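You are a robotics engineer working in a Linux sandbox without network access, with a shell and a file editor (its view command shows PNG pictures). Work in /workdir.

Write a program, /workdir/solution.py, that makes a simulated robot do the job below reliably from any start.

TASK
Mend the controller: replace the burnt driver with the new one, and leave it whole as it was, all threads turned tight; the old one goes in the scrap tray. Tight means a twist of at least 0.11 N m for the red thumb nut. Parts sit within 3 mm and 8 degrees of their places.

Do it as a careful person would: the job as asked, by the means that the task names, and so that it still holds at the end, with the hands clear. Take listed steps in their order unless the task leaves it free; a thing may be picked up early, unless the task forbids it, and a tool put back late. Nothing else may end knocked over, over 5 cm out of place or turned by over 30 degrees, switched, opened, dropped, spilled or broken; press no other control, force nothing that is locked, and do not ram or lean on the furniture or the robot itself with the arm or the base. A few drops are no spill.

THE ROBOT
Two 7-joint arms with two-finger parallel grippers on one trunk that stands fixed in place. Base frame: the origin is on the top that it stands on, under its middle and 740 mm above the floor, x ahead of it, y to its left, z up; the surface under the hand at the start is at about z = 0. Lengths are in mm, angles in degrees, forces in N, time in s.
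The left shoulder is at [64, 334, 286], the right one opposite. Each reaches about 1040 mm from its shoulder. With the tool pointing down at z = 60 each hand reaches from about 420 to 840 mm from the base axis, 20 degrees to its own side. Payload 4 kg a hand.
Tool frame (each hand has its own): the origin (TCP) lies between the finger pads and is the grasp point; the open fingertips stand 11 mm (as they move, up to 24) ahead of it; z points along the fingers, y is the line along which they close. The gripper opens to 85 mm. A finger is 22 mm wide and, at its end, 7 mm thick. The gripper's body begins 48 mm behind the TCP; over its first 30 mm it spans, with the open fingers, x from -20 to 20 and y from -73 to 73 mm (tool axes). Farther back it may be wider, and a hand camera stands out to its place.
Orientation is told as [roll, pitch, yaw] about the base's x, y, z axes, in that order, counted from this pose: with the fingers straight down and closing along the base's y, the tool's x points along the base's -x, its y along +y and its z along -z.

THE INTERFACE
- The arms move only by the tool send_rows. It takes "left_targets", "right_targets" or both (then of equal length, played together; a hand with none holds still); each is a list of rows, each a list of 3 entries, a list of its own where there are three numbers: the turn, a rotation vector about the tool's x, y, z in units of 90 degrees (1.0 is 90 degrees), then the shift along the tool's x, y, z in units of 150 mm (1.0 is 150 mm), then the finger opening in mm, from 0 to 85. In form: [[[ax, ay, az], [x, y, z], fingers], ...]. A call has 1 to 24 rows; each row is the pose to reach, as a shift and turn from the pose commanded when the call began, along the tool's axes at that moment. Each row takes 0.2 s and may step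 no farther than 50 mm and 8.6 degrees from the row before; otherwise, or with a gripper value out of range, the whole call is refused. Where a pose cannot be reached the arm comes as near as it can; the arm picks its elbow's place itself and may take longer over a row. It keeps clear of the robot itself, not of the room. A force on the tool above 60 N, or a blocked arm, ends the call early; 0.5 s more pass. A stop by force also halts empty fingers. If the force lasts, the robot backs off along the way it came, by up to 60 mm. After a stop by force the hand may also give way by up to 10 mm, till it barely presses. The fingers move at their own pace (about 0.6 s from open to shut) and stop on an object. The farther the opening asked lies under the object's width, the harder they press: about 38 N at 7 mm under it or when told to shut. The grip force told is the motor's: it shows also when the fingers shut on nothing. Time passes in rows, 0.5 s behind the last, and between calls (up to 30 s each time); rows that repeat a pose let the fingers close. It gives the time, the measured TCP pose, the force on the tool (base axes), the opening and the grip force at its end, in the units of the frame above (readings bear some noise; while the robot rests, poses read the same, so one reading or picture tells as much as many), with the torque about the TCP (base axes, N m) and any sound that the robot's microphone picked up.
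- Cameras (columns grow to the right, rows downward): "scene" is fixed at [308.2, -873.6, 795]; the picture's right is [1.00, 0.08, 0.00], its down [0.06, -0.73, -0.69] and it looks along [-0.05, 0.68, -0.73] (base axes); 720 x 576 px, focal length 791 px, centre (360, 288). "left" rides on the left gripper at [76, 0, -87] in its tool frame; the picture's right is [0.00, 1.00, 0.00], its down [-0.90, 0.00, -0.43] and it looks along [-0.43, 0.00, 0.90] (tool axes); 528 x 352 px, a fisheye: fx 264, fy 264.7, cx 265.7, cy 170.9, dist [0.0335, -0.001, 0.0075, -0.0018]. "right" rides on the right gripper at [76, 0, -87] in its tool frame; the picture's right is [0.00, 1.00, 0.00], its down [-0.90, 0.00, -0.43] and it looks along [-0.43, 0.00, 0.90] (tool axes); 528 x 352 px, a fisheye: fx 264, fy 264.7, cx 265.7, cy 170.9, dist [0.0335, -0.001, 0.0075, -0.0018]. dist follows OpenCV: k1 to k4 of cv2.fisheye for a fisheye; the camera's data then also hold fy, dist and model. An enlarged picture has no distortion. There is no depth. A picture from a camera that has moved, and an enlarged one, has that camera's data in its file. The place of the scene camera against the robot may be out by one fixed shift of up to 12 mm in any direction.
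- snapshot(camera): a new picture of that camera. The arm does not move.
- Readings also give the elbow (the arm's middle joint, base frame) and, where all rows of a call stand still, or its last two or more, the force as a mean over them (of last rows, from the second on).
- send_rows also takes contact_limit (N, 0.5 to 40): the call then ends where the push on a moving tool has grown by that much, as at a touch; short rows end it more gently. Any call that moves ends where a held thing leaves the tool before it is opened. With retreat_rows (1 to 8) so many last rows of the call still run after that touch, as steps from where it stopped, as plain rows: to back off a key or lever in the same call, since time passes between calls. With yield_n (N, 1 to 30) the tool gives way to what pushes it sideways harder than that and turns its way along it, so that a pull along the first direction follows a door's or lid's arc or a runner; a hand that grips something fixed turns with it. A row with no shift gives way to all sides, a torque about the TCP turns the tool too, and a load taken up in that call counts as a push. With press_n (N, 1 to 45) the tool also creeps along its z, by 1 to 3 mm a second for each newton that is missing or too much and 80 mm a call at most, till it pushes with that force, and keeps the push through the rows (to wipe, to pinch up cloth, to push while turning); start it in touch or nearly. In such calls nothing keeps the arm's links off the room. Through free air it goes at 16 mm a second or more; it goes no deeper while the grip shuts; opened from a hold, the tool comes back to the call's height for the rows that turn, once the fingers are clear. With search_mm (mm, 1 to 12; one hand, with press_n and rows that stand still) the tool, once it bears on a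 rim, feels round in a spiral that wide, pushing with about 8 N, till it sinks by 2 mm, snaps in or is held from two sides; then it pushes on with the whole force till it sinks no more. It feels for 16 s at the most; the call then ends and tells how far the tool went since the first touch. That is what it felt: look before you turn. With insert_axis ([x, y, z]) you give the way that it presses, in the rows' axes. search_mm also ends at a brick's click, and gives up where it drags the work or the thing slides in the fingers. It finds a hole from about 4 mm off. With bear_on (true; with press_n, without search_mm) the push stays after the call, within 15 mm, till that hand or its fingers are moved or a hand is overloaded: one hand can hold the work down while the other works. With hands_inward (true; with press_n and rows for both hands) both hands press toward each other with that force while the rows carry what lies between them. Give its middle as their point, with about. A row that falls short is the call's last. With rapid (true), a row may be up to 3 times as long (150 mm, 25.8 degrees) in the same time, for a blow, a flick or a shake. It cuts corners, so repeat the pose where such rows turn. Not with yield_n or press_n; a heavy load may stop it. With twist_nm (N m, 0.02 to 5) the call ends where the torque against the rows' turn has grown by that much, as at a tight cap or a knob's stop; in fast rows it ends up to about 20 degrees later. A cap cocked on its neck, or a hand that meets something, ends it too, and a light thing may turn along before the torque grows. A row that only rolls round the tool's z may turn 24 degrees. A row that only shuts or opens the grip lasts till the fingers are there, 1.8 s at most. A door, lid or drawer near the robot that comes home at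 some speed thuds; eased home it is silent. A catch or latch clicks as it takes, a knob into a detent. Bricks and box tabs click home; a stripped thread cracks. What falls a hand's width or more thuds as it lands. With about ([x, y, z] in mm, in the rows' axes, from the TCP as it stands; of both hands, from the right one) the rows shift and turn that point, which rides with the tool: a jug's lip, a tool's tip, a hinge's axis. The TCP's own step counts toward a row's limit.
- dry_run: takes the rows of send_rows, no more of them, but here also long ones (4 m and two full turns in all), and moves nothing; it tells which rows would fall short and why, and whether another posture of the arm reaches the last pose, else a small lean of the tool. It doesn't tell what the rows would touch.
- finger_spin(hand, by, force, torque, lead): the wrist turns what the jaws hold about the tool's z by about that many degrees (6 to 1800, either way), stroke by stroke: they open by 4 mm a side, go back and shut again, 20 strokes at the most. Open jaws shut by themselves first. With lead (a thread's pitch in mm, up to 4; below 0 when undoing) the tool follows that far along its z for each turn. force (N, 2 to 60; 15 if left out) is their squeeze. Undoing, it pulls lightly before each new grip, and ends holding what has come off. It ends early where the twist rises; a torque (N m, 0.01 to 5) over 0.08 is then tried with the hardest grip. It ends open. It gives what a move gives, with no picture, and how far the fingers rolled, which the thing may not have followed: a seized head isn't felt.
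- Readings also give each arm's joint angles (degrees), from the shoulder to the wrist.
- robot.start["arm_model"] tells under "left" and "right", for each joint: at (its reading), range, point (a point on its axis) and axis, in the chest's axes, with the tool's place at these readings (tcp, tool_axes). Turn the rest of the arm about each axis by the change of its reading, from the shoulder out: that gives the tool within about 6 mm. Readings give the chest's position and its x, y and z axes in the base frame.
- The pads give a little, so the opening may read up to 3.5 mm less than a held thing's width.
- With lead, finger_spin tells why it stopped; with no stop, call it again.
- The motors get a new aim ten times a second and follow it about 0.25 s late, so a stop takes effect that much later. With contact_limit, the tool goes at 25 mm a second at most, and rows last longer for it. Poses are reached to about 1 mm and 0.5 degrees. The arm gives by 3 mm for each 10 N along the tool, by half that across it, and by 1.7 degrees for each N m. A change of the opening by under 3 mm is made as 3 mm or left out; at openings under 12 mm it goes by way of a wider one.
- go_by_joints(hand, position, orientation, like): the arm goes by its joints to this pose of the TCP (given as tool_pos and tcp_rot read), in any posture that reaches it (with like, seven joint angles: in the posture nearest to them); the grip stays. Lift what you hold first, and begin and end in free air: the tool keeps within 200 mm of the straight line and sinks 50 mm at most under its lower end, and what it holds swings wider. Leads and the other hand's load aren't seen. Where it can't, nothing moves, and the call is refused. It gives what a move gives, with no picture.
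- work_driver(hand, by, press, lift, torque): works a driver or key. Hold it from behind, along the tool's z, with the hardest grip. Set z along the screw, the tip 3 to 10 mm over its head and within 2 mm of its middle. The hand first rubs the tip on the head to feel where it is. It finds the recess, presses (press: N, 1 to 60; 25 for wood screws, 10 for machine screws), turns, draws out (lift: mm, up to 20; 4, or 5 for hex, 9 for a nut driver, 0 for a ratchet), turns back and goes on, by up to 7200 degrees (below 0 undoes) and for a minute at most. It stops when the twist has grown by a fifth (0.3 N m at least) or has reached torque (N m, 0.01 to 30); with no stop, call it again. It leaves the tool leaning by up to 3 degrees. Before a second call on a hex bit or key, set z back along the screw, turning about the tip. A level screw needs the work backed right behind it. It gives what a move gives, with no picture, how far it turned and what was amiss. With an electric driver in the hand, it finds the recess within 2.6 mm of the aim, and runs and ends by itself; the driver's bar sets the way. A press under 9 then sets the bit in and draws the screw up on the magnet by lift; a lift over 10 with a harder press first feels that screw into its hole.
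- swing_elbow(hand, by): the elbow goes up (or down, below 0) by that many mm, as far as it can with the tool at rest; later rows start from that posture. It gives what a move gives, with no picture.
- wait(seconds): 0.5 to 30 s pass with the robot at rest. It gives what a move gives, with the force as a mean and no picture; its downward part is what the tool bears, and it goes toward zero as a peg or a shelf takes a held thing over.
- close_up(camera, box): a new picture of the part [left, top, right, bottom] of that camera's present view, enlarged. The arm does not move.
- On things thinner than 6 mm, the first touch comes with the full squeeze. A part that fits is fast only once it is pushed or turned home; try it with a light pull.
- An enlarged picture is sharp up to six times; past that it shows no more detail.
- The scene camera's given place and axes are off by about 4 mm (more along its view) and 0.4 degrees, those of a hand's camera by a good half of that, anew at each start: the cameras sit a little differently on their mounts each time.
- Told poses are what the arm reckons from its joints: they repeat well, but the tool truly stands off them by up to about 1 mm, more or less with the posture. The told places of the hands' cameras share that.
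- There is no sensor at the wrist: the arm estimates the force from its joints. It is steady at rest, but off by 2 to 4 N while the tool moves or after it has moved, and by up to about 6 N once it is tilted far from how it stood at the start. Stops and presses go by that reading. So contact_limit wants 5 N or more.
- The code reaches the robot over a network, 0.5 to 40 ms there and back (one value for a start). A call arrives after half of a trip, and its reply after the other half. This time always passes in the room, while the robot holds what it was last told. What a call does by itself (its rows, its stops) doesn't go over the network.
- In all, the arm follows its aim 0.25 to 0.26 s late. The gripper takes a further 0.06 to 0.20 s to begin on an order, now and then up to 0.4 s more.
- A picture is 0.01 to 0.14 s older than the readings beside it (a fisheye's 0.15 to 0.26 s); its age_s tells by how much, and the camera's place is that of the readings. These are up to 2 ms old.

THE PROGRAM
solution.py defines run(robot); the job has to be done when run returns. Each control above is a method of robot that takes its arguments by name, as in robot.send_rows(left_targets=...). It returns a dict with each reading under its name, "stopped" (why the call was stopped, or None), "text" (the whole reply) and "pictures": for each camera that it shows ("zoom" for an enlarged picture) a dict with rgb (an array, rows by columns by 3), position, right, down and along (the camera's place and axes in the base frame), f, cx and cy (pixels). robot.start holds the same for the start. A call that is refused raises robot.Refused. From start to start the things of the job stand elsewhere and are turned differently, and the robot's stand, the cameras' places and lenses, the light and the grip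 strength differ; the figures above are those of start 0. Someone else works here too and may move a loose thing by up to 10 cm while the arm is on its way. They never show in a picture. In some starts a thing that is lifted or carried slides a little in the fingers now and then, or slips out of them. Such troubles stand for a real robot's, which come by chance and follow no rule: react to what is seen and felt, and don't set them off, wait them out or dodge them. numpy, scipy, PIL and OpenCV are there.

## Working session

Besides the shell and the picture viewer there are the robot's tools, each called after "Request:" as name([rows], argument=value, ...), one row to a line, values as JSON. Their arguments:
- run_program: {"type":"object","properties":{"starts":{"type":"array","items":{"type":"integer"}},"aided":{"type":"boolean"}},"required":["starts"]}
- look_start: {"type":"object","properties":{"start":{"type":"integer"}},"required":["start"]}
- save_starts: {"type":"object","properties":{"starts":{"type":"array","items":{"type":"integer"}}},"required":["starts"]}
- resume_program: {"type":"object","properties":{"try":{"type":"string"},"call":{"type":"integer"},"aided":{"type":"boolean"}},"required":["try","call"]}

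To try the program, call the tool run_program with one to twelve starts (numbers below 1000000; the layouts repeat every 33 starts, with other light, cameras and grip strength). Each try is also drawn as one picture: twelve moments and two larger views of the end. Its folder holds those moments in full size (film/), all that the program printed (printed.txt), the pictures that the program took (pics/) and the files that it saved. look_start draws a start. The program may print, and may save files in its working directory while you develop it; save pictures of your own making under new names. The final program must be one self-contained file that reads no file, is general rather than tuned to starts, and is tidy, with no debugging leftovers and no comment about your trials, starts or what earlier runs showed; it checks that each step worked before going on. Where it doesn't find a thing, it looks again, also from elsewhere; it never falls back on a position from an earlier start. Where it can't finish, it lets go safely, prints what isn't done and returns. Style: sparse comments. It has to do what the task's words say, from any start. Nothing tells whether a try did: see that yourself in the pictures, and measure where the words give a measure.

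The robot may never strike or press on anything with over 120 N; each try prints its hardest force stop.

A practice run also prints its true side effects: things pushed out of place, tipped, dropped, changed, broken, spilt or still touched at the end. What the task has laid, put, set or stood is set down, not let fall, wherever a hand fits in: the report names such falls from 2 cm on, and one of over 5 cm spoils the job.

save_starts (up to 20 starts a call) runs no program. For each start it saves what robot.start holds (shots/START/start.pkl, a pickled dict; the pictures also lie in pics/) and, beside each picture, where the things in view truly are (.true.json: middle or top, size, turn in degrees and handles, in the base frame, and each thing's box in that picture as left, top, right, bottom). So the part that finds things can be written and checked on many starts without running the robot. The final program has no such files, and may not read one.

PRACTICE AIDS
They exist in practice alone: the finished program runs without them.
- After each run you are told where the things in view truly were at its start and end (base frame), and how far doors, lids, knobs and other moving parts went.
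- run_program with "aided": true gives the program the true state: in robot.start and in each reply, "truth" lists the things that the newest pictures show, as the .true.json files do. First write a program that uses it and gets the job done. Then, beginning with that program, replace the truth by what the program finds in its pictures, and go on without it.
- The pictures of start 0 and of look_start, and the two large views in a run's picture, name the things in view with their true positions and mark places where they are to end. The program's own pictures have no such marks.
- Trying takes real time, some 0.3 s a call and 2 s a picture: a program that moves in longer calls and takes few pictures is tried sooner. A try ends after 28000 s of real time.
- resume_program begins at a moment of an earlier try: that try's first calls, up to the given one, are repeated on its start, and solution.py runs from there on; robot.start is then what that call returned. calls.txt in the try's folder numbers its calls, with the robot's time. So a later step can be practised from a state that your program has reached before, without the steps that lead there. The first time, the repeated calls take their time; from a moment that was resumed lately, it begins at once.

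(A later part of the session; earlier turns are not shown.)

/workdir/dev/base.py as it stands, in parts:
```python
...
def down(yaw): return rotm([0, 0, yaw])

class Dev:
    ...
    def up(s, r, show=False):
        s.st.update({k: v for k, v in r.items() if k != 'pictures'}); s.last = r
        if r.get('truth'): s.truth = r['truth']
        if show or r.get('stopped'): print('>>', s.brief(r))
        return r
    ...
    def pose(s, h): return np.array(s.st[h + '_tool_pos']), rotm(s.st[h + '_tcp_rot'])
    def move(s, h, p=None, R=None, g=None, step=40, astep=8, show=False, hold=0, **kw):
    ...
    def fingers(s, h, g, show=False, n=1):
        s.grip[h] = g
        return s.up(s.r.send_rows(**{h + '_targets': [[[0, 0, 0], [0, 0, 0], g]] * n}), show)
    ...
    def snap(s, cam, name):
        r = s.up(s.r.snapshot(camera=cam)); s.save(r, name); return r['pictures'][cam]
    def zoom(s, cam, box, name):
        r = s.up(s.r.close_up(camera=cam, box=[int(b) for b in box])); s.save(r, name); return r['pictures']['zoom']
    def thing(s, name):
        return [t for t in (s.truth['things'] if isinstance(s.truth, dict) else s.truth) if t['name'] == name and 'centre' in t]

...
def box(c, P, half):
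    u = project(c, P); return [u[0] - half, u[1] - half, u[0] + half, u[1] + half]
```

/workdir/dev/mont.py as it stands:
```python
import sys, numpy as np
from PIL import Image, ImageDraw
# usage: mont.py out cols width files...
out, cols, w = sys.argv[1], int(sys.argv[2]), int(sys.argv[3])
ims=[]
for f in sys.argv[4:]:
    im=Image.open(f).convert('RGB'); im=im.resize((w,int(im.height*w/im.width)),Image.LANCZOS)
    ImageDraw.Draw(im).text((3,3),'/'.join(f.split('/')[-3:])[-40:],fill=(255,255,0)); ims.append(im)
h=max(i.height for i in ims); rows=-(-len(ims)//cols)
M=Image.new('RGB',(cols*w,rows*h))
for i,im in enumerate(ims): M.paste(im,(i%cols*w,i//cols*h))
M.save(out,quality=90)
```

```bash
cd /workdir/runs/005_start0; grep -a -E "TOUCH" printed.txt; head -c 900 printed.txt; tail -12 calls.txt; python3 ../../dev/mont.py /workdir/pics/a.jpg 3 450 h_n_right.png hz_n_zoom.png h_n1_right.png hz_n1_zoom.png hz_n2_zoom.png film/11*
```

```text
TOUCH 85 85.3 [450.4, -480.2, 10.9] [0.2, 1.4, 0.0]
TOUCH 60 60.5 [450.2, -480.4, 18.6] [1.5, 0.8, -0.9]
TOUCH 30 30.2 [449.9, -479.7, 23.5] [1.4, 0.9, 0.3]
TOUCH 15 15.1 [450.2, -479.8, 24.2] [2.0, 0.7, -1.2]
TOUCH 0 0.0 [450.3, -479.3, 23.7] [2.5, 2.0, -0.7]
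>> clock: 7.5 | right_tool_pos: [450.4, -480.2, 10.8] | right_tcp_rot: [0.1, 0.1, 60.0] | right_wrist_force: [0.2, 1.3, 0.1] | right_wrist_torque: [-0.06, 0.04, 0.07] | right_opening: 85.3 | right_finger_force: 0.3 | right_joint angles: [-11.9, 41.7, 13.5, 112.4, -19.1, 28.0, -81.1] | right_elbow: [334.0, -393.0, 599.2] | right joints allow a turn about the tool's z of: [140.0, -340.0] | stopped in row 17 (right hand): the force on the tool changed by as much as was asked; the commanded pose now lies on the row's line, as far along as the tool got
TOUCH 85 85.3 [450.4, -480.2, 10.9] [0.2, 1.4, 0.0]
>> clock: 13.7 | right_tool_pos: [450.1, -480.5, 18.6] | right_tcp_rot: [0.0, 0.1, 60.0] | right_wrist_force: [1.6, 0.7, -0.7] | right_wrist_torque: [-0.09, 0.21, -0.02] | right_opening: 60.5 | right_finger_force: 0.5 | right_joint angles: [-11.3, 40.7, 14.2, 112.4, -19.1, 29.2, -81.0] | right31 37.7 s snapshot
32 37.8 s close_up
33 38.8 s send_rows
34 40.4 s send_rows
35 40.4 s snapshot
36 40.5 s close_up
37 75.0 s finger_spin
38 75.0 s snapshot
39 75.1 s close_up
40 148.8 s finger_spin
41 148.8 s snapshot
42 148.9 s close_up
```

View /workdir/pics/a.jpg

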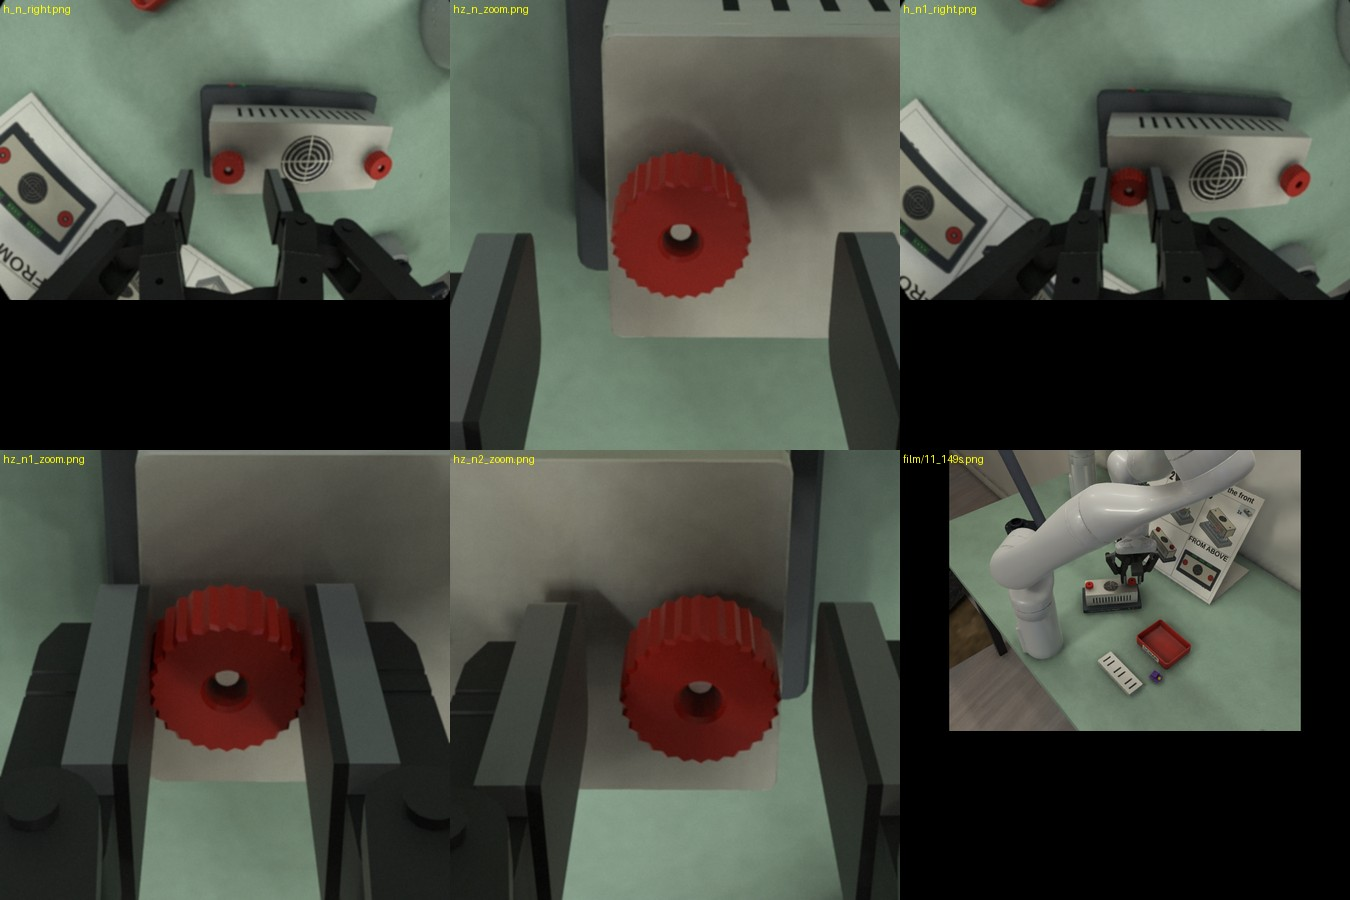

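```bash
cd /workdir; cat >> dev/base.py <<'E'
def short(r, h):
    return f"t={r['clock']} p={r[h+'_tool_pos']} r={r[h+'_tcp_rot']} F={r[h+'_wrist_force']} T={r[h+'_wrist_torque']} o={r[h+'_opening']} g={r[h+'_finger_force']} q={r[h+'_joint angles']} {r['stopped'] or ''}"
def roll(a, z, g): return [[0, 0, a / 90], [0, 0, z / 150], g]
E
cat > dev/e3.py <<'E'
def run(robot):
    d = Dev(robot); d.other='left'; h='right'; t0=time.time()
    N = [np.array(t['centre']) for t in d.thing('red thumb nut')]
    d.move('left', [250, 640, 400])
    spots=[[330,-60],[330,-120]]
    for n,sp in zip(N,spots):
        d.move(h, [n[0], n[1], 200], down(70), g=40)
        d.move(h, [n[0], n[1], 105], down(-20))
        d.move(h, [n[0], n[1], 82.5], down(-20),g=30)
        print(short(d.move(h, [n[0], n[1], 82.5], down(-20)),h))
        for k in range(24):
            rows=[roll(0,0,16)]+[roll(-22.5*i,-0.5*i/8,16) for i in range(1,9)]
            r=d.up(robot.send_rows(right_targets=rows)); 
            if k<2: print(k, short(r,h))
            f0=r['right_wrist_force'][2]
            if k>=6:
                r=d.up(robot.send_rows(right_targets=[roll(0,-1.2,16)]*3))
                robot_t=d.up(robot.snapshot(camera='scene'))
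                print(k,'pull',f0, r['right_mean force'], r['right_tool_pos'], [(t['centre'],t['yaw'],t['tilt']) for t in d.thing('red thumb nut')+d.thing('plotter controller')])
                if r['right_mean force'][2]-f0>-1.0 and k>=13: break
                r=d.up(robot.send_rows(right_targets=[roll(0,1.2,16)]))
            rows=[roll(0,0,28)]+[roll(22.5*i,0,28) for i in range(1,9)]
            r=d.up(robot.send_rows(right_targets=rows)); 
            if k<2: print(k, short(r,h))
        d.grip[h]=16
        p,R=d.pose(h)
        print(short(d.move(h, p+[0,0,15], step=1, contact_limit=6),h))
        d.move(h, p+[0,0,40])
        c=d.snap(h,'n'); d.zoom(h, box(c, d.pose(h)[0]-[0,0,30], 60), f'hz_n{sp[1]}')
        d.move(h, [sp[0],sp[1],130])
        d.move(h, [sp[0],sp[1],35])
        print(short(d.move(h, [sp[0],sp[1],22], step=1, contact_limit=6),h))
        d.fingers(h,35)
        d.move(h, [sp[0],sp[1],130])
        print('real', time.time()-t0)
    C=np.array(d.thing('fan hood')[0]['centre']); y=d.thing('fan hood')[0]['yaw']+180
    d.move(h,[C[0],C[1],130],down(y),g=80)
    c=d.snap(h,'hood'); d.zoom(h, box(c, C+[0,0,20], 150), 'hz_hood')
    d.move(h,[C[0],C[1],56],down(y))
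    print(short(d.fingers(h,50),h))
    c=d.snap(h,'hood2')
    print(short(d.move(h,[C[0],C[1],76],step=1),h))
    print(short(d.move(h,[C[0],C[1],130],step=5),h))
    c=d.snap(h,'hood3')
    d.move(h,[220,-110,130])
    d.move(h,[220,-110,50])
    print(short(d.move(h,[220,-110,35],step=1,contact_limit=6),h))
    d.fingers(h,80)
    d.move(h,[220,-110,130])
    d.move(h,[C[0],C[1],110],down(y+90))
    c=d.snap(h,'open'); d.zoom(h, box(c, C, 130), 'hz_open'); d.zoom(h, box(c, C, 80), 'hz_open1')
    print(d.truth)
    d.move(h,[C[0],C[1],110],down(y))
    d.move(h,[C[0],C[1],110],down(y-90))
    c=d.snap(h,'open2'); d.zoom(h, box(c, C, 130), 'hz_open2')
    print('real', time.time()-t0)
E
cat dev/base.py dev/e3.py > solution.py
```

```text
(no output)
```

Request:
run_program(starts=[25], aided=true)

```text
start 25: the program ran to its end; ended at 323 s after 163 calls; force stops 0; side effects: none; picture: runs/006_start25/film.png
truly, at the start (base frame, mm): plotter controller middle [250.0, 198.0, 33.0], turned -135.0 degrees; fan hood middle [250.0, 198.0, 36.0], turned -135.0 degrees; driver middle [254.0, 32.0, 11.0], turned -14.0 degrees; red thumb nut middle [289.0, 238.0, 63.0], turned -135.0 degrees; red thumb nut middle [211.0, 158.0, 63.0], turned -135.0 degrees; scrap tray top [79.0, 130.0, 4.0], turned -33.0 degrees; leaflet middle [521.0, 45.0, 133.0], turned -90.0 degrees; spares holder middle [95.0, -65.0, 6.0], turned -90.0 degrees; scrap tray middle [79.0, 130.0, 14.0], turned -33.0 degrees
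truly, at the end (base frame, mm): plotter controller middle [251.0, 198.0, 33.0], turned -134.0 degrees; fan hood middle [221.0, -110.0, 20.0], turned -134.0 degrees; driver middle [273.0, 221.0, 34.0], turned -134.0 degrees; driver middle [229.0, 175.0, 34.0], turned -134.0 degrees; driver middle [254.0, 32.0, 11.0], turned -14.0 degrees; red thumb nut middle [331.0, -60.0, 7.0], turned 161.0 degrees; red thumb nut middle [317.0, -116.0, 7.0], turned -25.0 degrees; burnt driver middle [251.0, 198.0, 34.0], turned -134.0 degrees; scrap tray top [79.0, 130.0, 4.0], turned -33.0 degrees; scrap tray middle [79.0, 130.0, 14.0], turned -33.0 degrees; leaflet middle [521.0, 45.0, 133.0], turned -90.0 degrees; spares holder middle [95.0, -65.0, 6.0], turned -90.0 degrees
 112.1] 
>> clock: 311.0 | right_tool_pos: [220.5, -109.7, 46.7] | right_tcp_rot: [0.0, 0.0, 46.0] | right_wrist_force: [-0.1, 2.1, 0.1] | right_wrist_torque: [-0.28, 0.13, 0.07] | right_opening: 55.9 | right_finger_force: 20.6 | right_joint angles: [5.7, 77.3, -94.2, 136.4, 78.2, 83.7, 84.1] | right_elbow: [468.0, -301.9, 385.0] | right joints allow a turn about the tool's z of: [360.0, -100.0] | stopped in row 7 (right hand): the force on the tool changed by as much as was asked; the commanded pose now lies on the row's line, as far along as the tool got
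t=311.0 p=[220.5, -109.7, 46.7] r=[0.0, 0.0, 46.0] F=[-0.1, 2.1, 0.1] T=[-0.28, 0.13, 0.07] o=55.9 g=20.6 q=[5.7, 77.3, -94.2, 136.4, 78.2, 83.7, 84.1] stopped in row 7 (right hand): the force on the tool changed by as much as was asked; the commanded pose now lies on the row's line, as far along as the tool got
[{'name': 'plotter controller', 'centre': [251.0, 198.0, 33.0], 'size': [156.0, 84.0, 66.0], 'yaw': -134.0, 'tilt': 0, 'foot_top_z': [0.0, 66.0]}, {'name': 'fan hood', 'centre': [221.0, -110.0, 20.0], 'size': [136.0, 56.0, 40.0], 'yaw': -134.0, 'tilt': 0, 'foot_top_z': [0.0, 40.0]}, {'name': 'driver', 'centre': [273.0, 221.0, 34.0], 'size': [21.0, 26.0, 22.0], 'yaw': -134.0, 'tilt': 0, 'foot_top_z': [23.0, 45.0]}, {'name': 'driver', 'centre': [229.0, 175.0, 34.0], 'size': [21.0, 26.0, 22.0], 'yaw': -134.0, 'tilt': 0, 'foot_top_z': [23.0, 45.0]}, {'name': 'driver', 'centre': [254.0, 32.0, 11.0], 'size': [21.0, 26.0, 22.0], 'yaw': -14.0, 'tilt': 0, 'foot_top_z': [0.0, 22.0]}, {'name': 'red thumb nut', 'centre': [331.0, -60.0, 7.0], 'size': [21.0, 21.0, 13.0], 'yaw': 161.0, 'tilt': 0, 'foot_top_z': [0.0, 13.0]}, {'name': 'red thumb nut', 'centre': [317.0, -116.0, 7.0], 'size': [21.0, 21.0, 13.0], 'yaw': -25.0, 'tilt': 0, 'foot_top_z': [0.0, 13.0]}, {'name': 'burnt driver', 'centre': [251.0, 198.0, 34.0], 'size': [21.0, 26.0, 22.0], 'yaw': -134.0, 'tilt': 0, 'foot_top_z': [23.0, 45.0]}, {'name': 'scrap tray', 'top': [79.0, 130.0, 4.0], 'size': [100.0, 74.0], 'yaw': -33.0}, {'name': 'scrap tray', 'centre': [79.0, 130.0, 14.0], 'size': [110.0, 85.0, 28.0], 'yaw': -33.0, 'tilt': 0, 'foot_top_z': [0.0, 28.0]}, {'name': 'spares holder', 'centre': [95.0, -65.0, 6.0], 'size': [116.0, 40.0, 12.0], 'yaw': -90.0, 'tilt': 0, 'foot_top_z': [0.0, 12.0]}, {'name': 'leaflet', 'centre':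 [521.0, 45.0, 133.0], 'size': [420.0, 193.0, 265.0], 'yaw': -90.0, 'tilt': 0, 'foot_top_z': [0.0, 265.0]}]
real 337.99827432632446
```

```bash
cd /workdir/runs/006_start25; grep -av "^>>" printed.txt | grep -av name | cut -c1-190 | sed 's/\.0,/,/g; s/\.0\]/]/g'; python3 ../../dev/mont.py /workdir/pics/a.jpg 3 528 hz_n-60_zoom.png hz_hood_zoom.png hood3_right.png hz_open_zoom.png hz_open1_zoom.png hz_open2_zoom.png
```

```text
t=9.8 p=[288.9, 239.4, 82] r=[-0.2, -0.1, -20] F=[-0.9, 1.6, -0.3] T=[-0.24, -0.07, -0.04] o=30.5 g=0.1 q=[69.8, 53.1, 3.7, 64.7, -3.2, 62.5, 94] 
0 t=13.3 p=[289.6, 237.3, 83.3] r=[0.3, 0.3, 101.5] F=[-4.5, -4.4, -0.1] T=[-0.46, -0.07, -0.12] o=20.8 g=15.9 q=[42.1, 82.3, -93.8, 63.1, 84.4, 97.2, 175.6] 
0 t=17.8 p=[287.9, 238.8, 83.1] r=[0.1, -0.3, -78.6] F=[-1.7, 1, 2.1] T=[-0.15, -0.21, 0.04] o=28.1 g=0.0 q=[80.9, 54.6, 27.8, 65.7, -24.5, 65.3, 48.3] 
1 t=21.2 p=[289.2, 238.3, 83.5] r=[-0.1, 0.2, 101.5] F=[-2.4, -0.8, 0] T=[-0.05, -0.04, -0.05] o=20.8 g=16.9 q=[42.2, 82, -93.3, 63.4, 84.3, 96.7, 175.3] 
1 t=24.5 p=[289.3, 238.4, 84.1] r=[-0.1, -0.3, -79] F=[-1.9, 0.2, 0.1] T=[-0.11, -0.25, -0.05] o=28.1 g=0.1 q=[80.9, 54.8, 28.4, 65.4, -25, 65.9, 48.3] 
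6 pull 2.0 [1.47, -1.07, 0.45] [289.4, 237.9, 86] [([290, 238, 65], -23, 0), ([211, 159, 63], -135, 0), ([250, 198, 33], -135, 0)]
7 pull 1.4 [0.47, -1.07, -0.55] [289.4, 237.8, 86.6] [([290, 238, 66], 157, 0), ([211, 159, 63], -135, 0), ([250, 198, 33], -135, 0)]
8 pull 0.7 [-0.11, -0.56, -2.14] [289.4, 238.1, 86.9] [([290, 238, 66], -22, 0), ([211, 159, 63], -135, 0), ([250, 198, 33], -135, 0)]
9 pull -0.2 [2.15, -0.51, -2.07] [289.5, 237.8, 87.2] [([290, 238, 67], 158, 0), ([211, 159, 63], -135, 0), ([250, 198, 33], -135, 0)]
10 pull 0.6 [0.21, -0.46, -1.21] [289.4, 237.8, 87.9] [([290, 238, 67], -22, 0), ([211, 159, 63], -135, 0), ([250, 198, 33], -135, 0)]
11 pull 0.1 [-0.05, -0.77, -1.41] [289.4, 238.1, 88.4] [([290, 238, 67], 158, 0), ([211, 159, 63], -135, 0), ([250, 198, 33], -135, 0)]
12 pull -0.4 [-0.99, -1.17, -0.15] [289.3, 238.4, 89.6] [([289, 239, 68], -22, 1), ([211, 159, 63], -135, 0), ([250, 198, 33], -135, 0)]
13 pull 0.3 [-0.91, 0.49, 0.69] [289.1, 238.8, 90.6] [([289, 239, 69], 161, 1), ([211, 159, 63], -135, 0), ([250, 198, 33], -135, 0)]
t=122.6 p=[288.6, 238.6, 105.6] r=[0, 0.2, 101.3] F=[-0.5, 0.8, 1.1] T=[-0.22, 0.1, -0.15] o=20.8 g=13.9 q=[43.6, 84.7, -103.6, 62.1, 91.6, 104.6, 175.3] 
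t=130.2 p=[330.7, -59.5, 27.7] r=[0.1, 0.2, 101.3] F=[-1.6, 0.5, 0.4] T=[-0.16, -0.11, -0.06] o=20.8 g=13.3 q=[1.4, 88.7, -96.7, 116.9, 85.7, 95.6, 162.8] stopped in row 12 (right hand): the
real 165.58575129508972
t=139.0 p=[211.7, 158.3, 82.6] r=[0, 0.1, -20] F=[-0.9, 0.6, 0.4] T=[-0.1, -0.07, -0.02] o=30.0 g=0.1 q=[37, 68.1, -77.4, 89.1, 67.4, 78.5, 38.6] 
0 t=143.3 p=[210.6, 158.5, 83.1] r=[-0.1, -0.3, 123.6] F=[-3.1, 1.8, 3.4] T=[-0.32, -0.03, -0.17] o=20.8 g=16.4 q=[38.1, 87.5, -104.1, 89.4, 87.7, 103.9, 175.5] 
0 t=146.6 p=[211.7, 158.3, 83.5] r=[0.2, 0.4, -57] F=[-1.5, 1.5, -1.2] T=[-0.32, -0.15, -0.08] o=28.1 g=0.1 q=[79.3, 41, 11, 91.4, -9.8, 48.1, 58.6] 
1 t=150.2 p=[212.6, 156.8, 83.2] r=[0.1, 0.1, 123.4] F=[-6.9, -3.6, 0.3] T=[-0.36, -0.07, 0.02] o=20.8 g=14.9 q=[37.8, 87.1, -103.4, 89.2, 87.1, 103.5, 175.6] 
1 t=153.9 p=[211.4, 158.2, 84] r=[0.2, 0.1, -56.9] F=[-0.2, 0.7, -0.2] T=[-0.16, 0.08, -0.04] o=28.1 g=0.0 q=[79.9, 41.1, 11.9, 91.3, -10.3, 48.4, 59] 
6 pull -0.1 [-3.63, -1.86, -1.58] [212.8, 157.1, 85.5] [([331, -60, 7], 161, 0), ([213, 158, 65], -26, 0), ([251, 198, 33], -134, 0)]
7 pull 0.9 [-1.37, -0.05, -2.38] [212.6, 156.7, 86.7] [([331, -60, 7], 161, 0), ([212, 158, 66], 154, 0), ([251, 198, 33], -134, 0)]
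8 pull 1.1 [-1.63, -0.37, -0.77] [212.2, 157.4, 87] [([331, -60, 7], 161, 0), ([212, 158, 66], -26, 0), ([251, 198, 33], -134, 0)]
9 pull 1.8 [-1.3, 0.13, 0.26] [212.3, 157.3, 87.1] [([331, -60, 7], 161, 0), ([213, 157, 67], 154, 0), ([251, 198, 33], -133, 0)]
10 pull 2.2 [-0.72, -3.56, -0.9] [212.6, 156.9, 88.3] [([331, -60, 7], 161, 0), ([212, 158, 67], -27, 0), ([251, 198, 33], -134, 0)]
11 pull 0.6 [-2.99, 1.17, -1.43] [211.9, 157.7, 88.4] [([331, -60, 7], 161, 0), ([212, 158, 67], 154, 0), ([251, 198, 33], -134, 0)]
12 pull 0.0 [-6.89, -3.56, -1.38] [212.8, 157.2, 90.2] [([331, -60, 7], 161, 0), ([213, 158, 69], -27, 1), ([251, 198, 33], -134, 0)]
13 pull 1.9 [-3.44, -4.05, 0.68] [213.2, 156.7, 90.5] [([331, -60, 7], 161, 0), ([213, 158, 69], 157, 0), ([251, 198, 33], -134, 0)]
14 pull 1.4 [-2.08, -5.26, 0.96] [213, 157.1, 91.3] [([331, -60, 7], 161, 0), ([213, 158, 69], -23, 0), ([251, 198, 33], -134, 0)]
t=261.8 p=[211.7, 158.2, 105.8] r=[-0.1, 0, 123.4] F=[-1.8, 1, -0.8] T=[-0.16, -0.18, -0.08] o=20.5 g=16.9 q=[39, 87.1, -107.8, 88.1, 87.6, 107.8, 175.5] 
t=290.7 p=[316.4, -116.4, 36.8] r=[-1.5, 1.3, 120.9] F=[-0.8, 2.1, -0.6] T=[-0.36, 0.06, -0.16] o=20.5 g=16.9 q=[0.5, 101.8, -113.1, 127.3, 87.2, 116.9, 175.2] 
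real 312.4670081138611
t=297.8 p=[251.5, 198.2, 56.5] r=[0, 0, 46] F=[-1.3, -0.5, 0.4] T=[-0.12, 0.04, -0.04] o=55.9 g=20.5 q=[38.3, 79.9, -86.8, 78.3, 79.4, 88.9, 109.9] 
t=302.5 p=[252.4, 198.2, 76] r=[0.1, 0, 46] F=[-0.3, 0, -1] T=[-0.03, 0.13, -0.06] o=55.9 g=19.9 q=[38.3, 78.1, -87.4, 77.5, 77.8, 90, 110.5] 
t=305.2 p=[252.2, 197.3, 130.7] r=[0.1, 0, 46] F=[-1.2, 0.1, -0.2] T=[-0.04, -0.06, -0.03] o=55.9 g=19.6 q=[38.6, 73.5, -89.8, 74.6, 74, 94.1, 112.1] 
t=311.0 p=[220.5, -109.7, 46.7] r=[0, 0, 46] F=[-0.1, 2.1, 0.1] T=[-0.28, 0.13, 0.07] o=55.9 g=20.6 q=[5.7, 77.3, -94.2, 136.4, 78.2, 83.7, 84.1] stopped in row 7 (right hand): the for
real 337.99827432632446
```

View /workdir/pics/a.jpg

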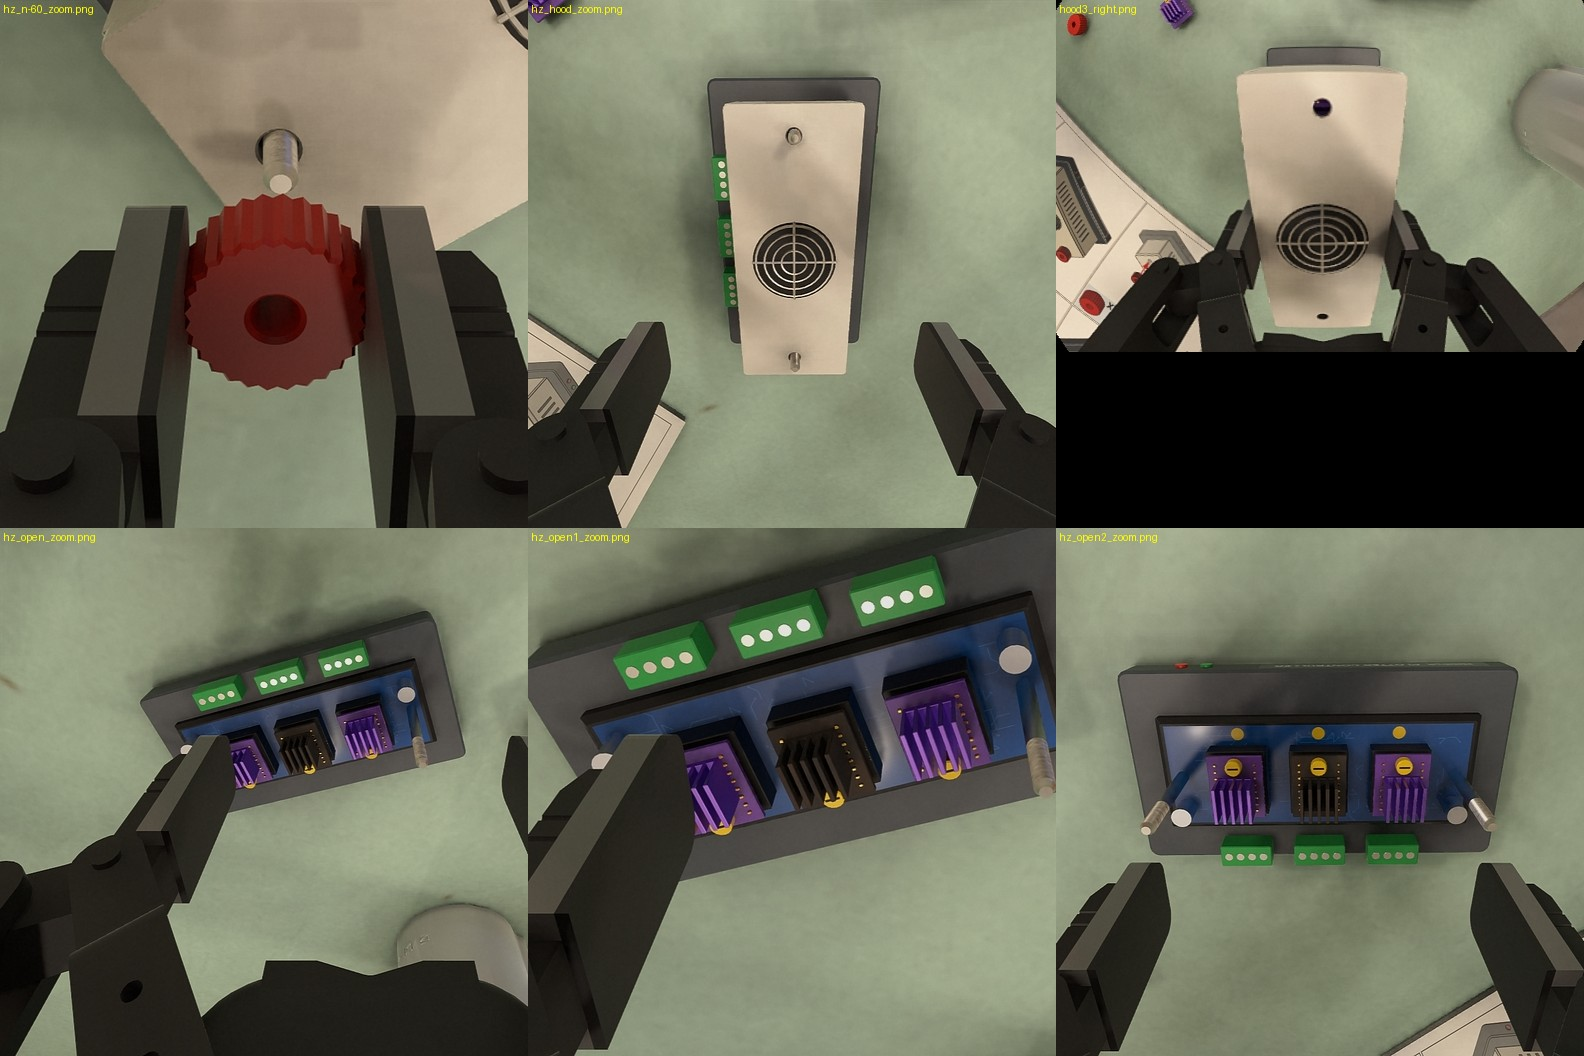

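```bash
cd /workdir
cat > dev/kin.py <<'E'
class Kin:
    def __init__(s, start, h):
        m = start['arm_model'][h]; A = np.array(start['chest axes']); o = np.array(start['chest position'])
        s.at = np.array(m['at']); s.rng = np.array(m['range'])
        s.pt = np.array(m['point']) @ A + o; s.ax = np.array(m['axis']) @ A
        s.ax /= np.linalg.norm(s.ax, axis=1)[:, None]
        s.tcp = np.array(m['tcp']) @ A + o; s.R0 = (np.array(m['tool_axes']) @ A).T
    def fk(s, q):
        R = np.eye(3); t = np.zeros(3); P = []; X = []
        Rs = Rot.from_rotvec(s.ax * (np.asarray(q) - s.at)[:, None], degrees=True).as_matrix()
        for i in range(7):
            P.append(R @ s.pt[i] + t); X.append(R @ s.ax[i])
            t = t + R @ (s.pt[i] - Rs[i] @ s.pt[i]); R = R @ Rs[i]
        return R @ s.tcp + t, R @ s.R0, np.array(P), np.array(X)
    def ik(s, p, R, q, free=(0,1,2,3,4,5,6)):
        q = np.array(q, float); free = list(free)
        for _ in range(60):
            p1, R1, P, X = s.fk(q)
            e = np.r_[(p - p1) / 1000, Rot.from_matrix(R @ R1.T).as_rotvec()]
            if np.abs(e).max() < 1e-5: break
            J = np.r_[np.cross(X, p1 - P).T / 1000, X.T][:, free]
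            dq = np.degrees(J.T @ np.linalg.solve(J @ J.T + 1e-6 * np.eye(6), e))
            q[free] += dq * min(1, 15 / np.abs(dq).max())
        return q
    def up(s, p, yaw):
        p = np.array(p, float); d = p - s.pt[0]; a = np.degrees(np.arctan2(d[1], d[0])); g = np.sign(s.ax[0][2])
        return s.ik(p, down(yaw), [g * a, 35, 0, 100, 0, 45, g * ((yaw - a) % 360 - 180)], (0, 1, 3, 4, 5, 6))
E
cat > dev/e4.py <<'E'
def run(robot):
    d = Dev(robot); d.other='left'; h='right'; t0=time.time(); K=Kin(robot.start,h)
    def go(p,yaw):
        q=K.up(p,yaw); t=time.time()
        try:
            r=d.up(robot.go_by_joints(hand=h,position=list(p),orientation=[0,0,(yaw+180)%360-180],like=q.tolist())); print('GO',q.round(),short(r,h),round(time.time()-t,1))
        except robot.Refused as e: print('REF',q.round(),e)
    p=[400,-330,300]
    go(p,120); go(p,180); go(p,30); go(p,330); go(p,90)
    for k in range(2):
        for sg in (-1,1):
            t=time.time()
            r=d.up(robot.send_rows(right_targets=[roll(sg*22.5*i,0,85) for i in range(1,9)])); print('ROWS',short(r,h),round(time.time()-t,1))
    for k in range(4):
        q=d.st['right_joint angles']
        r=d.up(robot.send_rows(right_targets=[roll(-20*i,0,85) for i in range(1,4)])); print('STEP',short(r,h), K.ik(*d.pose(h),q).round())
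    go(p,180)
    for pp in ([400,-330,150],[400,-130,150],[250,100,150],[250,100,300]):
        q=d.st['right_joint angles']
        r=d.move(h,pp); print('MOVE',short(r,h), K.ik(*d.pose(h),q).round())
    t=time.time()
    r=robot.dry_run(right_targets=[[[0,0,0],[-2,0,1],85]]); print(r, time.time()-t)
    r=robot.dry_run(right_targets=[[[0,0,0],[0,0,0.2*i],85] for i in range(1,5)]); print(r, time.time()-t)
    print('real', t0%1000, time.time()-t0)
E
cat dev/base.py dev/kin.py dev/e4.py > solution.py
```

```text
(no output)
```

Request:
run_program(starts=[25,4,27], aided=true)

```text
start 25: the program ran to its end; ended at 81 s after 20 calls; force stops 0; side effects: none; picture: runs/007_start25/film.png
truly, at the start (base frame, mm): plotter controller middle [250.0, 198.0, 33.0], turned -135.0 degrees; fan hood middle [250.0, 198.0, 36.0], turned -135.0 degrees; driver middle [254.0, 32.0, 11.0], turned -14.0 degrees; red thumb nut middle [289.0, 238.0, 63.0], turned -135.0 degrees; red thumb nut middle [211.0, 158.0, 63.0], turned -135.0 degrees; scrap tray top [79.0, 130.0, 4.0], turned -33.0 degrees; leaflet middle [521.0, 45.0, 133.0], turned -90.0 degrees; spares holder middle [95.0, -65.0, 6.0], turned -90.0 degrees; scrap tray middle [79.0, 130.0, 14.0], turned -33.0 degrees
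truly, at the end (base frame, mm): plotter controller middle [250.0, 198.0, 33.0], turned -135.0 degrees; fan hood middle [250.0, 198.0, 36.0], turned -135.0 degrees; driver middle [254.0, 32.0, 11.0], turned -14.0 degrees; red thumb nut middle [289.0, 238.0, 63.0], turned -135.0 degrees; red thumb nut middle [211.0, 158.0, 63.0], turned -135.0 degrees; scrap tray top [79.0, 130.0, 4.0], turned -33.0 degrees; scrap tray middle [79.0, 130.0, 14.0], turned -33.0 degrees; leaflet middle [521.0, 45.0, 133.0], turned -90.0 degrees; spares holder middle [95.0, -65.0, 6.0], turned -90.0 degrees
aw': -135.0, 'tilt': 0, 'foot_top_z': [0.0, 66.0]}, {'name': 'fan hood', 'centre': [250.0, 198.0, 36.0], 'size': [136.0, 56.0, 40.0], 'yaw': -135.0, 'tilt': 0, 'foot_top_z': [16.0, 56.0]}, {'name': 'driver', 'centre': [254.0, 32.0, 11.0], 'size': [21.0, 26.0, 22.0], 'yaw': -14.0, 'tilt': 0, 'foot_top_z': [0.0, 22.0]}, {'name': 'red thumb nut', 'centre': [289.0, 238.0, 63.0], 'size': [21.0, 21.0, 13.0], 'yaw': -135.0, 'tilt': 0, 'foot_top_z': [56.0, 69.0]}, {'name': 'red thumb nut', 'centre': [211.0, 158.0, 63.0], 'size': [21.0, 21.0, 13.0], 'yaw': -135.0, 'tilt': 0, 'foot_top_z': [56.0, 69.0]}, {'name': 'scrap tray', 'top': [79.0, 130.0, 4.0], 'size': [100.0, 74.0], 'yaw': -33.0}, {'name': 'scrap tray', 'centre': [79.0, 130.0, 14.0], 'size': [110.0, 85.0, 28.0], 'yaw': -33.0, 'tilt': 0, 'foot_top_z': [0.0, 28.0]}, {'name': 'leaflet', 'centre': [521.0, 45.0, 133.0], 'size': [420.0, 193.0, 265.0], 'yaw': -90.0, 'tilt': 0, 'foot_top_z': [0.0, 265.0]}, {'name': 'spares holder', 'centre': [95.0, -65.0, 6.0], 'size': [116.0, 40.0, 12.0], 'yaw': -90.0, 'tilt': 0, 'foot_top_z': [0.0, 12.0]}], 'pictures': {}} 0.29520106315612793
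{'stopped': None, 'text': 'every row is in reach', 'every row is in reach': '', 'truth': [{'name': 'plotter controller', 'centre': [250.0, 198.0, 33.0], 'size': [156.0, 84.0, 66.0], 'yaw': -135.0, 'tilt': 0, 'foot_top_z': [0.0, 66.0]}, {'name': 'fan hood', 'centre': [250.0, 198.0, 36.0], 'size': [136.0, 56.0, 40.0], 'yaw': -135.0, 'tilt': 0, 'foot_top_z': [16.0, 56.0]}, {'name': 'driver', 'centre': [254.0, 32.0, 11.0], 'size': [21.0, 26.0, 22.0], 'yaw': -14.0, 'tilt': 0, 'foot_top_z': [0.0, 22.0]}, {'name': 'red thumb nut', 'centre': [289.0, 238.0, 63.0], 'size': [21.0, 21.0, 13.0], 'yaw': -135.0, 'tilt': 0, 'foot_top_z': [56.0, 69.0]}, {'name': 'red thumb nut', 'centre': [211.0, 158.0, 63.0], 'size': [21.0, 21.0, 13.0], 'yaw': -135.0, 'tilt': 0, 'foot_top_z': [56.0, 69.0]}, {'name': 'scrap tray', 'top': [79.0, 130.0, 4.0], 'size': [100.0, 74.0], 'yaw': -33.0}, {'name': 'scrap tray', 'centre': [79.0, 130.0, 14.0], 'size': [110.0, 85.0, 28.0], 'yaw': -33.0, 'tilt': 0, 'foot_top_z': [0.0, 28.0]}, {'name': 'leaflet', 'centre': [521.0, 45.0, 133.0], 'size': [420.0, 193.0, 265.0], 'yaw': -90.0, 'tilt': 0, 'foot_top_z': [0.0, 265.0]}, {'name': 'spares holder', 'centre': [95.0, -65.0, 6.0], 'size': [116.0, 40.0, 12.0], 'yaw': -90.0, 'tilt': 0, 'foot_top_z': [0.0, 12.0]}], 'pictures': {}} 0.3590888977050781
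real 340.4131383895874 33.42874002456665

start 4: the program ran to its end; ended at 82 s after 20 calls; force stops 0; side effects: none; picture: runs/007_start4/film.png
truly, at the start (base frame, mm): plotter controller middle [132.0, 133.0, 33.0], turned -163.0 degrees; fan hood middle [132.0, 133.0, 36.0], turned -163.0 degrees; driver middle [157.0, 38.0, 11.0], turned 28.0 degrees; red thumb nut middle [186.0, 149.0, 63.0], turned -163.0 degrees; red thumb nut middle [79.0, 117.0, 63.0], turned -163.0 degrees; scrap tray top [225.0, -75.0, 4.0], turned -90.0 degrees; leaflet middle [472.0, 164.0, 133.0], turned -77.0 degrees; scrap tray middle [225.0, -75.0, 14.0], turned -90.0 degrees
truly, at the end (base frame, mm): plotter controller middle [132.0, 133.0, 33.0], turned -163.0 degrees; fan hood middle [132.0, 133.0, 36.0], turned -163.0 degrees; driver middle [157.0, 38.0, 11.0], turned 28.0 degrees; red thumb nut middle [186.0, 149.0, 63.0], turned -163.0 degrees; red thumb nut middle [79.0, 117.0, 63.0], turned -163.0 degrees; scrap tray top [225.0, -75.0, 4.0], turned -90.0 degrees; leaflet middle [472.0, 164.0, 133.0], turned -77.0 degrees; scrap tray middle [225.0, -75.0, 14.0], turned -90.0 degrees; spares holder middle [95.0, -65.0, 6.0], turned -90.0 degrees
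 -163.0, 'tilt': 0, 'foot_top_z': [0.0, 66.0]}, {'name': 'fan hood', 'centre': [132.0, 133.0, 36.0], 'size': [136.0, 56.0, 40.0], 'yaw': -163.0, 'tilt': 0, 'foot_top_z': [16.0, 56.0]}, {'name': 'driver', 'centre': [157.0, 38.0, 11.0], 'size': [21.0, 26.0, 22.0], 'yaw': 28.0, 'tilt': 0, 'foot_top_z': [0.0, 22.0]}, {'name': 'red thumb nut', 'centre': [186.0, 149.0, 63.0], 'size': [21.0, 21.0, 13.0], 'yaw': -163.0, 'tilt': 0, 'foot_top_z': [56.0, 69.0]}, {'name': 'red thumb nut', 'centre': [79.0, 117.0, 63.0], 'size': [21.0, 21.0, 13.0], 'yaw': -163.0, 'tilt': 0, 'foot_top_z': [56.0, 69.0]}, {'name': 'scrap tray', 'top': [225.0, -75.0, 4.0], 'size': [100.0, 74.0], 'yaw': -90.0}, {'name': 'leaflet', 'centre': [472.0, 164.0, 133.0], 'size': [420.0, 193.0, 265.0], 'yaw': -77.0, 'tilt': 0, 'foot_top_z': [0.0, 265.0]}, {'name': 'scrap tray', 'centre': [225.0, -75.0, 14.0], 'size': [110.0, 85.0, 28.0], 'yaw': -90.0, 'tilt': 0, 'foot_top_z': [0.0, 28.0]}, {'name': 'spares holder', 'centre': [95.0, -65.0, 6.0], 'size': [116.0, 40.0, 12.0], 'yaw': -90.0, 'tilt': 0, 'foot_top_z': [0.0, 12.0]}], 'pictures': {}} 0.06657266616821289
{'stopped': None, 'text': 'every row is in reach', 'every row is in reach': '', 'truth': [{'name': 'plotter controller', 'centre': [132.0, 133.0, 33.0], 'size': [156.0, 84.0, 66.0], 'yaw': -163.0, 'tilt': 0, 'foot_top_z': [0.0, 66.0]}, {'name': 'fan hood', 'centre': [132.0, 133.0, 36.0], 'size': [136.0, 56.0, 40.0], 'yaw': -163.0, 'tilt': 0, 'foot_top_z': [16.0, 56.0]}, {'name': 'driver', 'centre': [157.0, 38.0, 11.0], 'size': [21.0, 26.0, 22.0], 'yaw': 28.0, 'tilt': 0, 'foot_top_z': [0.0, 22.0]}, {'name': 'red thumb nut', 'centre': [186.0, 149.0, 63.0], 'size': [21.0, 21.0, 13.0], 'yaw': -163.0, 'tilt': 0, 'foot_top_z': [56.0, 69.0]}, {'name': 'red thumb nut',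 'centre': [79.0, 117.0, 63.0], 'size': [21.0, 21.0, 13.0], 'yaw': -163.0, 'tilt': 0, 'foot_top_z': [56.0, 69.0]}, {'name': 'scrap tray', 'top': [225.0, -75.0, 4.0], 'size': [100.0, 74.0], 'yaw': -90.0}, {'name': 'leaflet', 'centre': [472.0, 164.0, 133.0], 'size': [420.0, 193.0, 265.0], 'yaw': -77.0, 'tilt': 0, 'foot_top_z': [0.0, 265.0]}, {'name': 'scrap tray', 'centre': [225.0, -75.0, 14.0], 'size': [110.0, 85.0, 28.0], 'yaw': -90.0, 'tilt': 0, 'foot_top_z': [0.0, 28.0]}, {'name': 'spares holder', 'centre': [95.0, -65.0, 6.0], 'size': [116.0, 40.0, 12.0], 'yaw': -90.0, 'tilt': 0, 'foot_top_z': [0.0, 12.0]}], 'pictures': {}} 0.13303208351135254
real 340.74888014793396 34.37281036376953

start 27: the program ran to its end; ended at 82 s after 20 calls; force stops 0; side effects: none; picture: runs/007_start27/film.png
truly, at the start (base frame, mm): plotter controller middle [234.0, 170.0, 33.0], turned -47.0 degrees; fan hood middle [235.0, 170.0, 36.0], turned -47.0 degrees; driver middle [140.0, 35.0, 11.0], turned -15.0 degrees; red thumb nut middle [196.0, 211.0, 63.0], turned -47.0 degrees; red thumb nut middle [273.0, 129.0, 63.0], turned -47.0 degrees; scrap tray top [225.0, -75.0, 4.0], turned -90.0 degrees; leaflet middle [481.0, 131.0, 133.0], turned -80.0 degrees; scrap tray middle [225.0, -75.0, 14.0], turned -90.0 degrees; spares holder middle [95.0, -65.0, 6.0], turned -90.0 degrees
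truly, at the end (base frame, mm): plotter controller middle [234.0, 170.0, 33.0], turned -47.0 degrees; fan hood middle [235.0, 170.0, 36.0], turned -47.0 degrees; driver middle [140.0, 35.0, 11.0], turned -15.0 degrees; red thumb nut middle [196.0, 211.0, 63.0], turned -47.0 degrees; red thumb nut middle [273.0, 129.0, 63.0], turned -47.0 degrees; scrap tray top [225.0, -75.0, 4.0], turned -90.0 degrees; leaflet middle [481.0, 131.0, 133.0], turned -80.0 degrees; scrap tray middle [225.0, -75.0, 14.0], turned -90.0 degrees; spares holder middle [95.0, -65.0, 6.0], turned -90.0 degrees
'yaw': -47.0, 'tilt': 0, 'foot_top_z': [0.0, 66.0]}, {'name': 'fan hood', 'centre': [235.0, 170.0, 36.0], 'size': [136.0, 56.0, 40.0], 'yaw': -47.0, 'tilt': 0, 'foot_top_z': [16.0, 56.0]}, {'name': 'driver', 'centre': [140.0, 35.0, 11.0], 'size': [21.0, 26.0, 22.0], 'yaw': -15.0, 'tilt': 0, 'foot_top_z': [0.0, 22.0]}, {'name': 'red thumb nut', 'centre': [196.0, 211.0, 63.0], 'size': [21.0, 21.0, 13.0], 'yaw': -47.0, 'tilt': 0, 'foot_top_z': [56.0, 69.0]}, {'name': 'red thumb nut', 'centre': [273.0, 129.0, 63.0], 'size': [21.0, 21.0, 13.0], 'yaw': -47.0, 'tilt': 0, 'foot_top_z': [56.0, 69.0]}, {'name': 'scrap tray', 'top': [225.0, -75.0, 4.0], 'size': [100.0, 74.0], 'yaw': -90.0}, {'name': 'leaflet', 'centre': [481.0, 131.0, 133.0], 'size': [420.0, 193.0, 265.0], 'yaw': -80.0, 'tilt': 0, 'foot_top_z': [0.0, 265.0]}, {'name': 'scrap tray', 'centre': [225.0, -75.0, 14.0], 'size': [110.0, 85.0, 28.0], 'yaw': -90.0, 'tilt': 0, 'foot_top_z': [0.0, 28.0]}, {'name': 'spares holder', 'centre': [95.0, -65.0, 6.0], 'size': [116.0, 40.0, 12.0], 'yaw': -90.0, 'tilt': 0, 'foot_top_z': [0.0, 12.0]}], 'pictures': {}} 0.07086181640625
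{'stopped': None, 'text': 'every row is in reach', 'every row is in reach': '', 'truth': [{'name': 'plotter controller', 'centre': [234.0, 170.0, 33.0], 'size': [156.0, 84.0, 66.0], 'yaw': -47.0, 'tilt': 0, 'foot_top_z': [0.0, 66.0]}, {'name': 'fan hood', 'centre': [235.0, 170.0, 36.0], 'size': [136.0, 56.0, 40.0], 'yaw': -47.0, 'tilt': 0, 'foot_top_z': [16.0, 56.0]}, {'name': 'driver', 'centre': [140.0, 35.0, 11.0], 'size': [21.0, 26.0, 22.0], 'yaw': -15.0, 'tilt': 0, 'foot_top_z': [0.0, 22.0]}, {'name': 'red thumb nut', 'centre': [196.0, 211.0, 63.0], 'size': [21.0, 21.0, 13.0], 'yaw': -47.0, 'tilt': 0, 'foot_top_z': [56.0, 69.0]}, {'name': 'red thumb nut', 'centre': [273.0, 129.0, 63.0], 'size': [21.0, 21.0, 13.0], 'yaw': -47.0, 'tilt': 0, 'foot_top_z': [56.0, 69.0]}, {'name': 'scrap tray', 'top': [225.0, -75.0, 4.0], 'size': [100.0, 74.0], 'yaw': -90.0}, {'name': 'leaflet', 'centre': [481.0, 131.0, 133.0], 'size': [420.0, 193.0, 265.0], 'yaw': -80.0, 'tilt': 0, 'foot_top_z': [0.0, 265.0]}, {'name': 'scrap tray', 'centre': [225.0, -75.0, 14.0], 'size': [110.0, 85.0, 28.0], 'yaw': -90.0, 'tilt': 0, 'foot_top_z': [0.0, 28.0]}, {'name': 'spares holder', 'centre': [95.0, -65.0, 6.0], 'size': [116.0, 40.0, 12.0], 'yaw': -90.0, 'tilt': 0, 'foot_top_z': [0.0, 12.0]}], 'pictures': {}} 0.13819241523742676
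real 339.30640840530396 33.934508323669434
```

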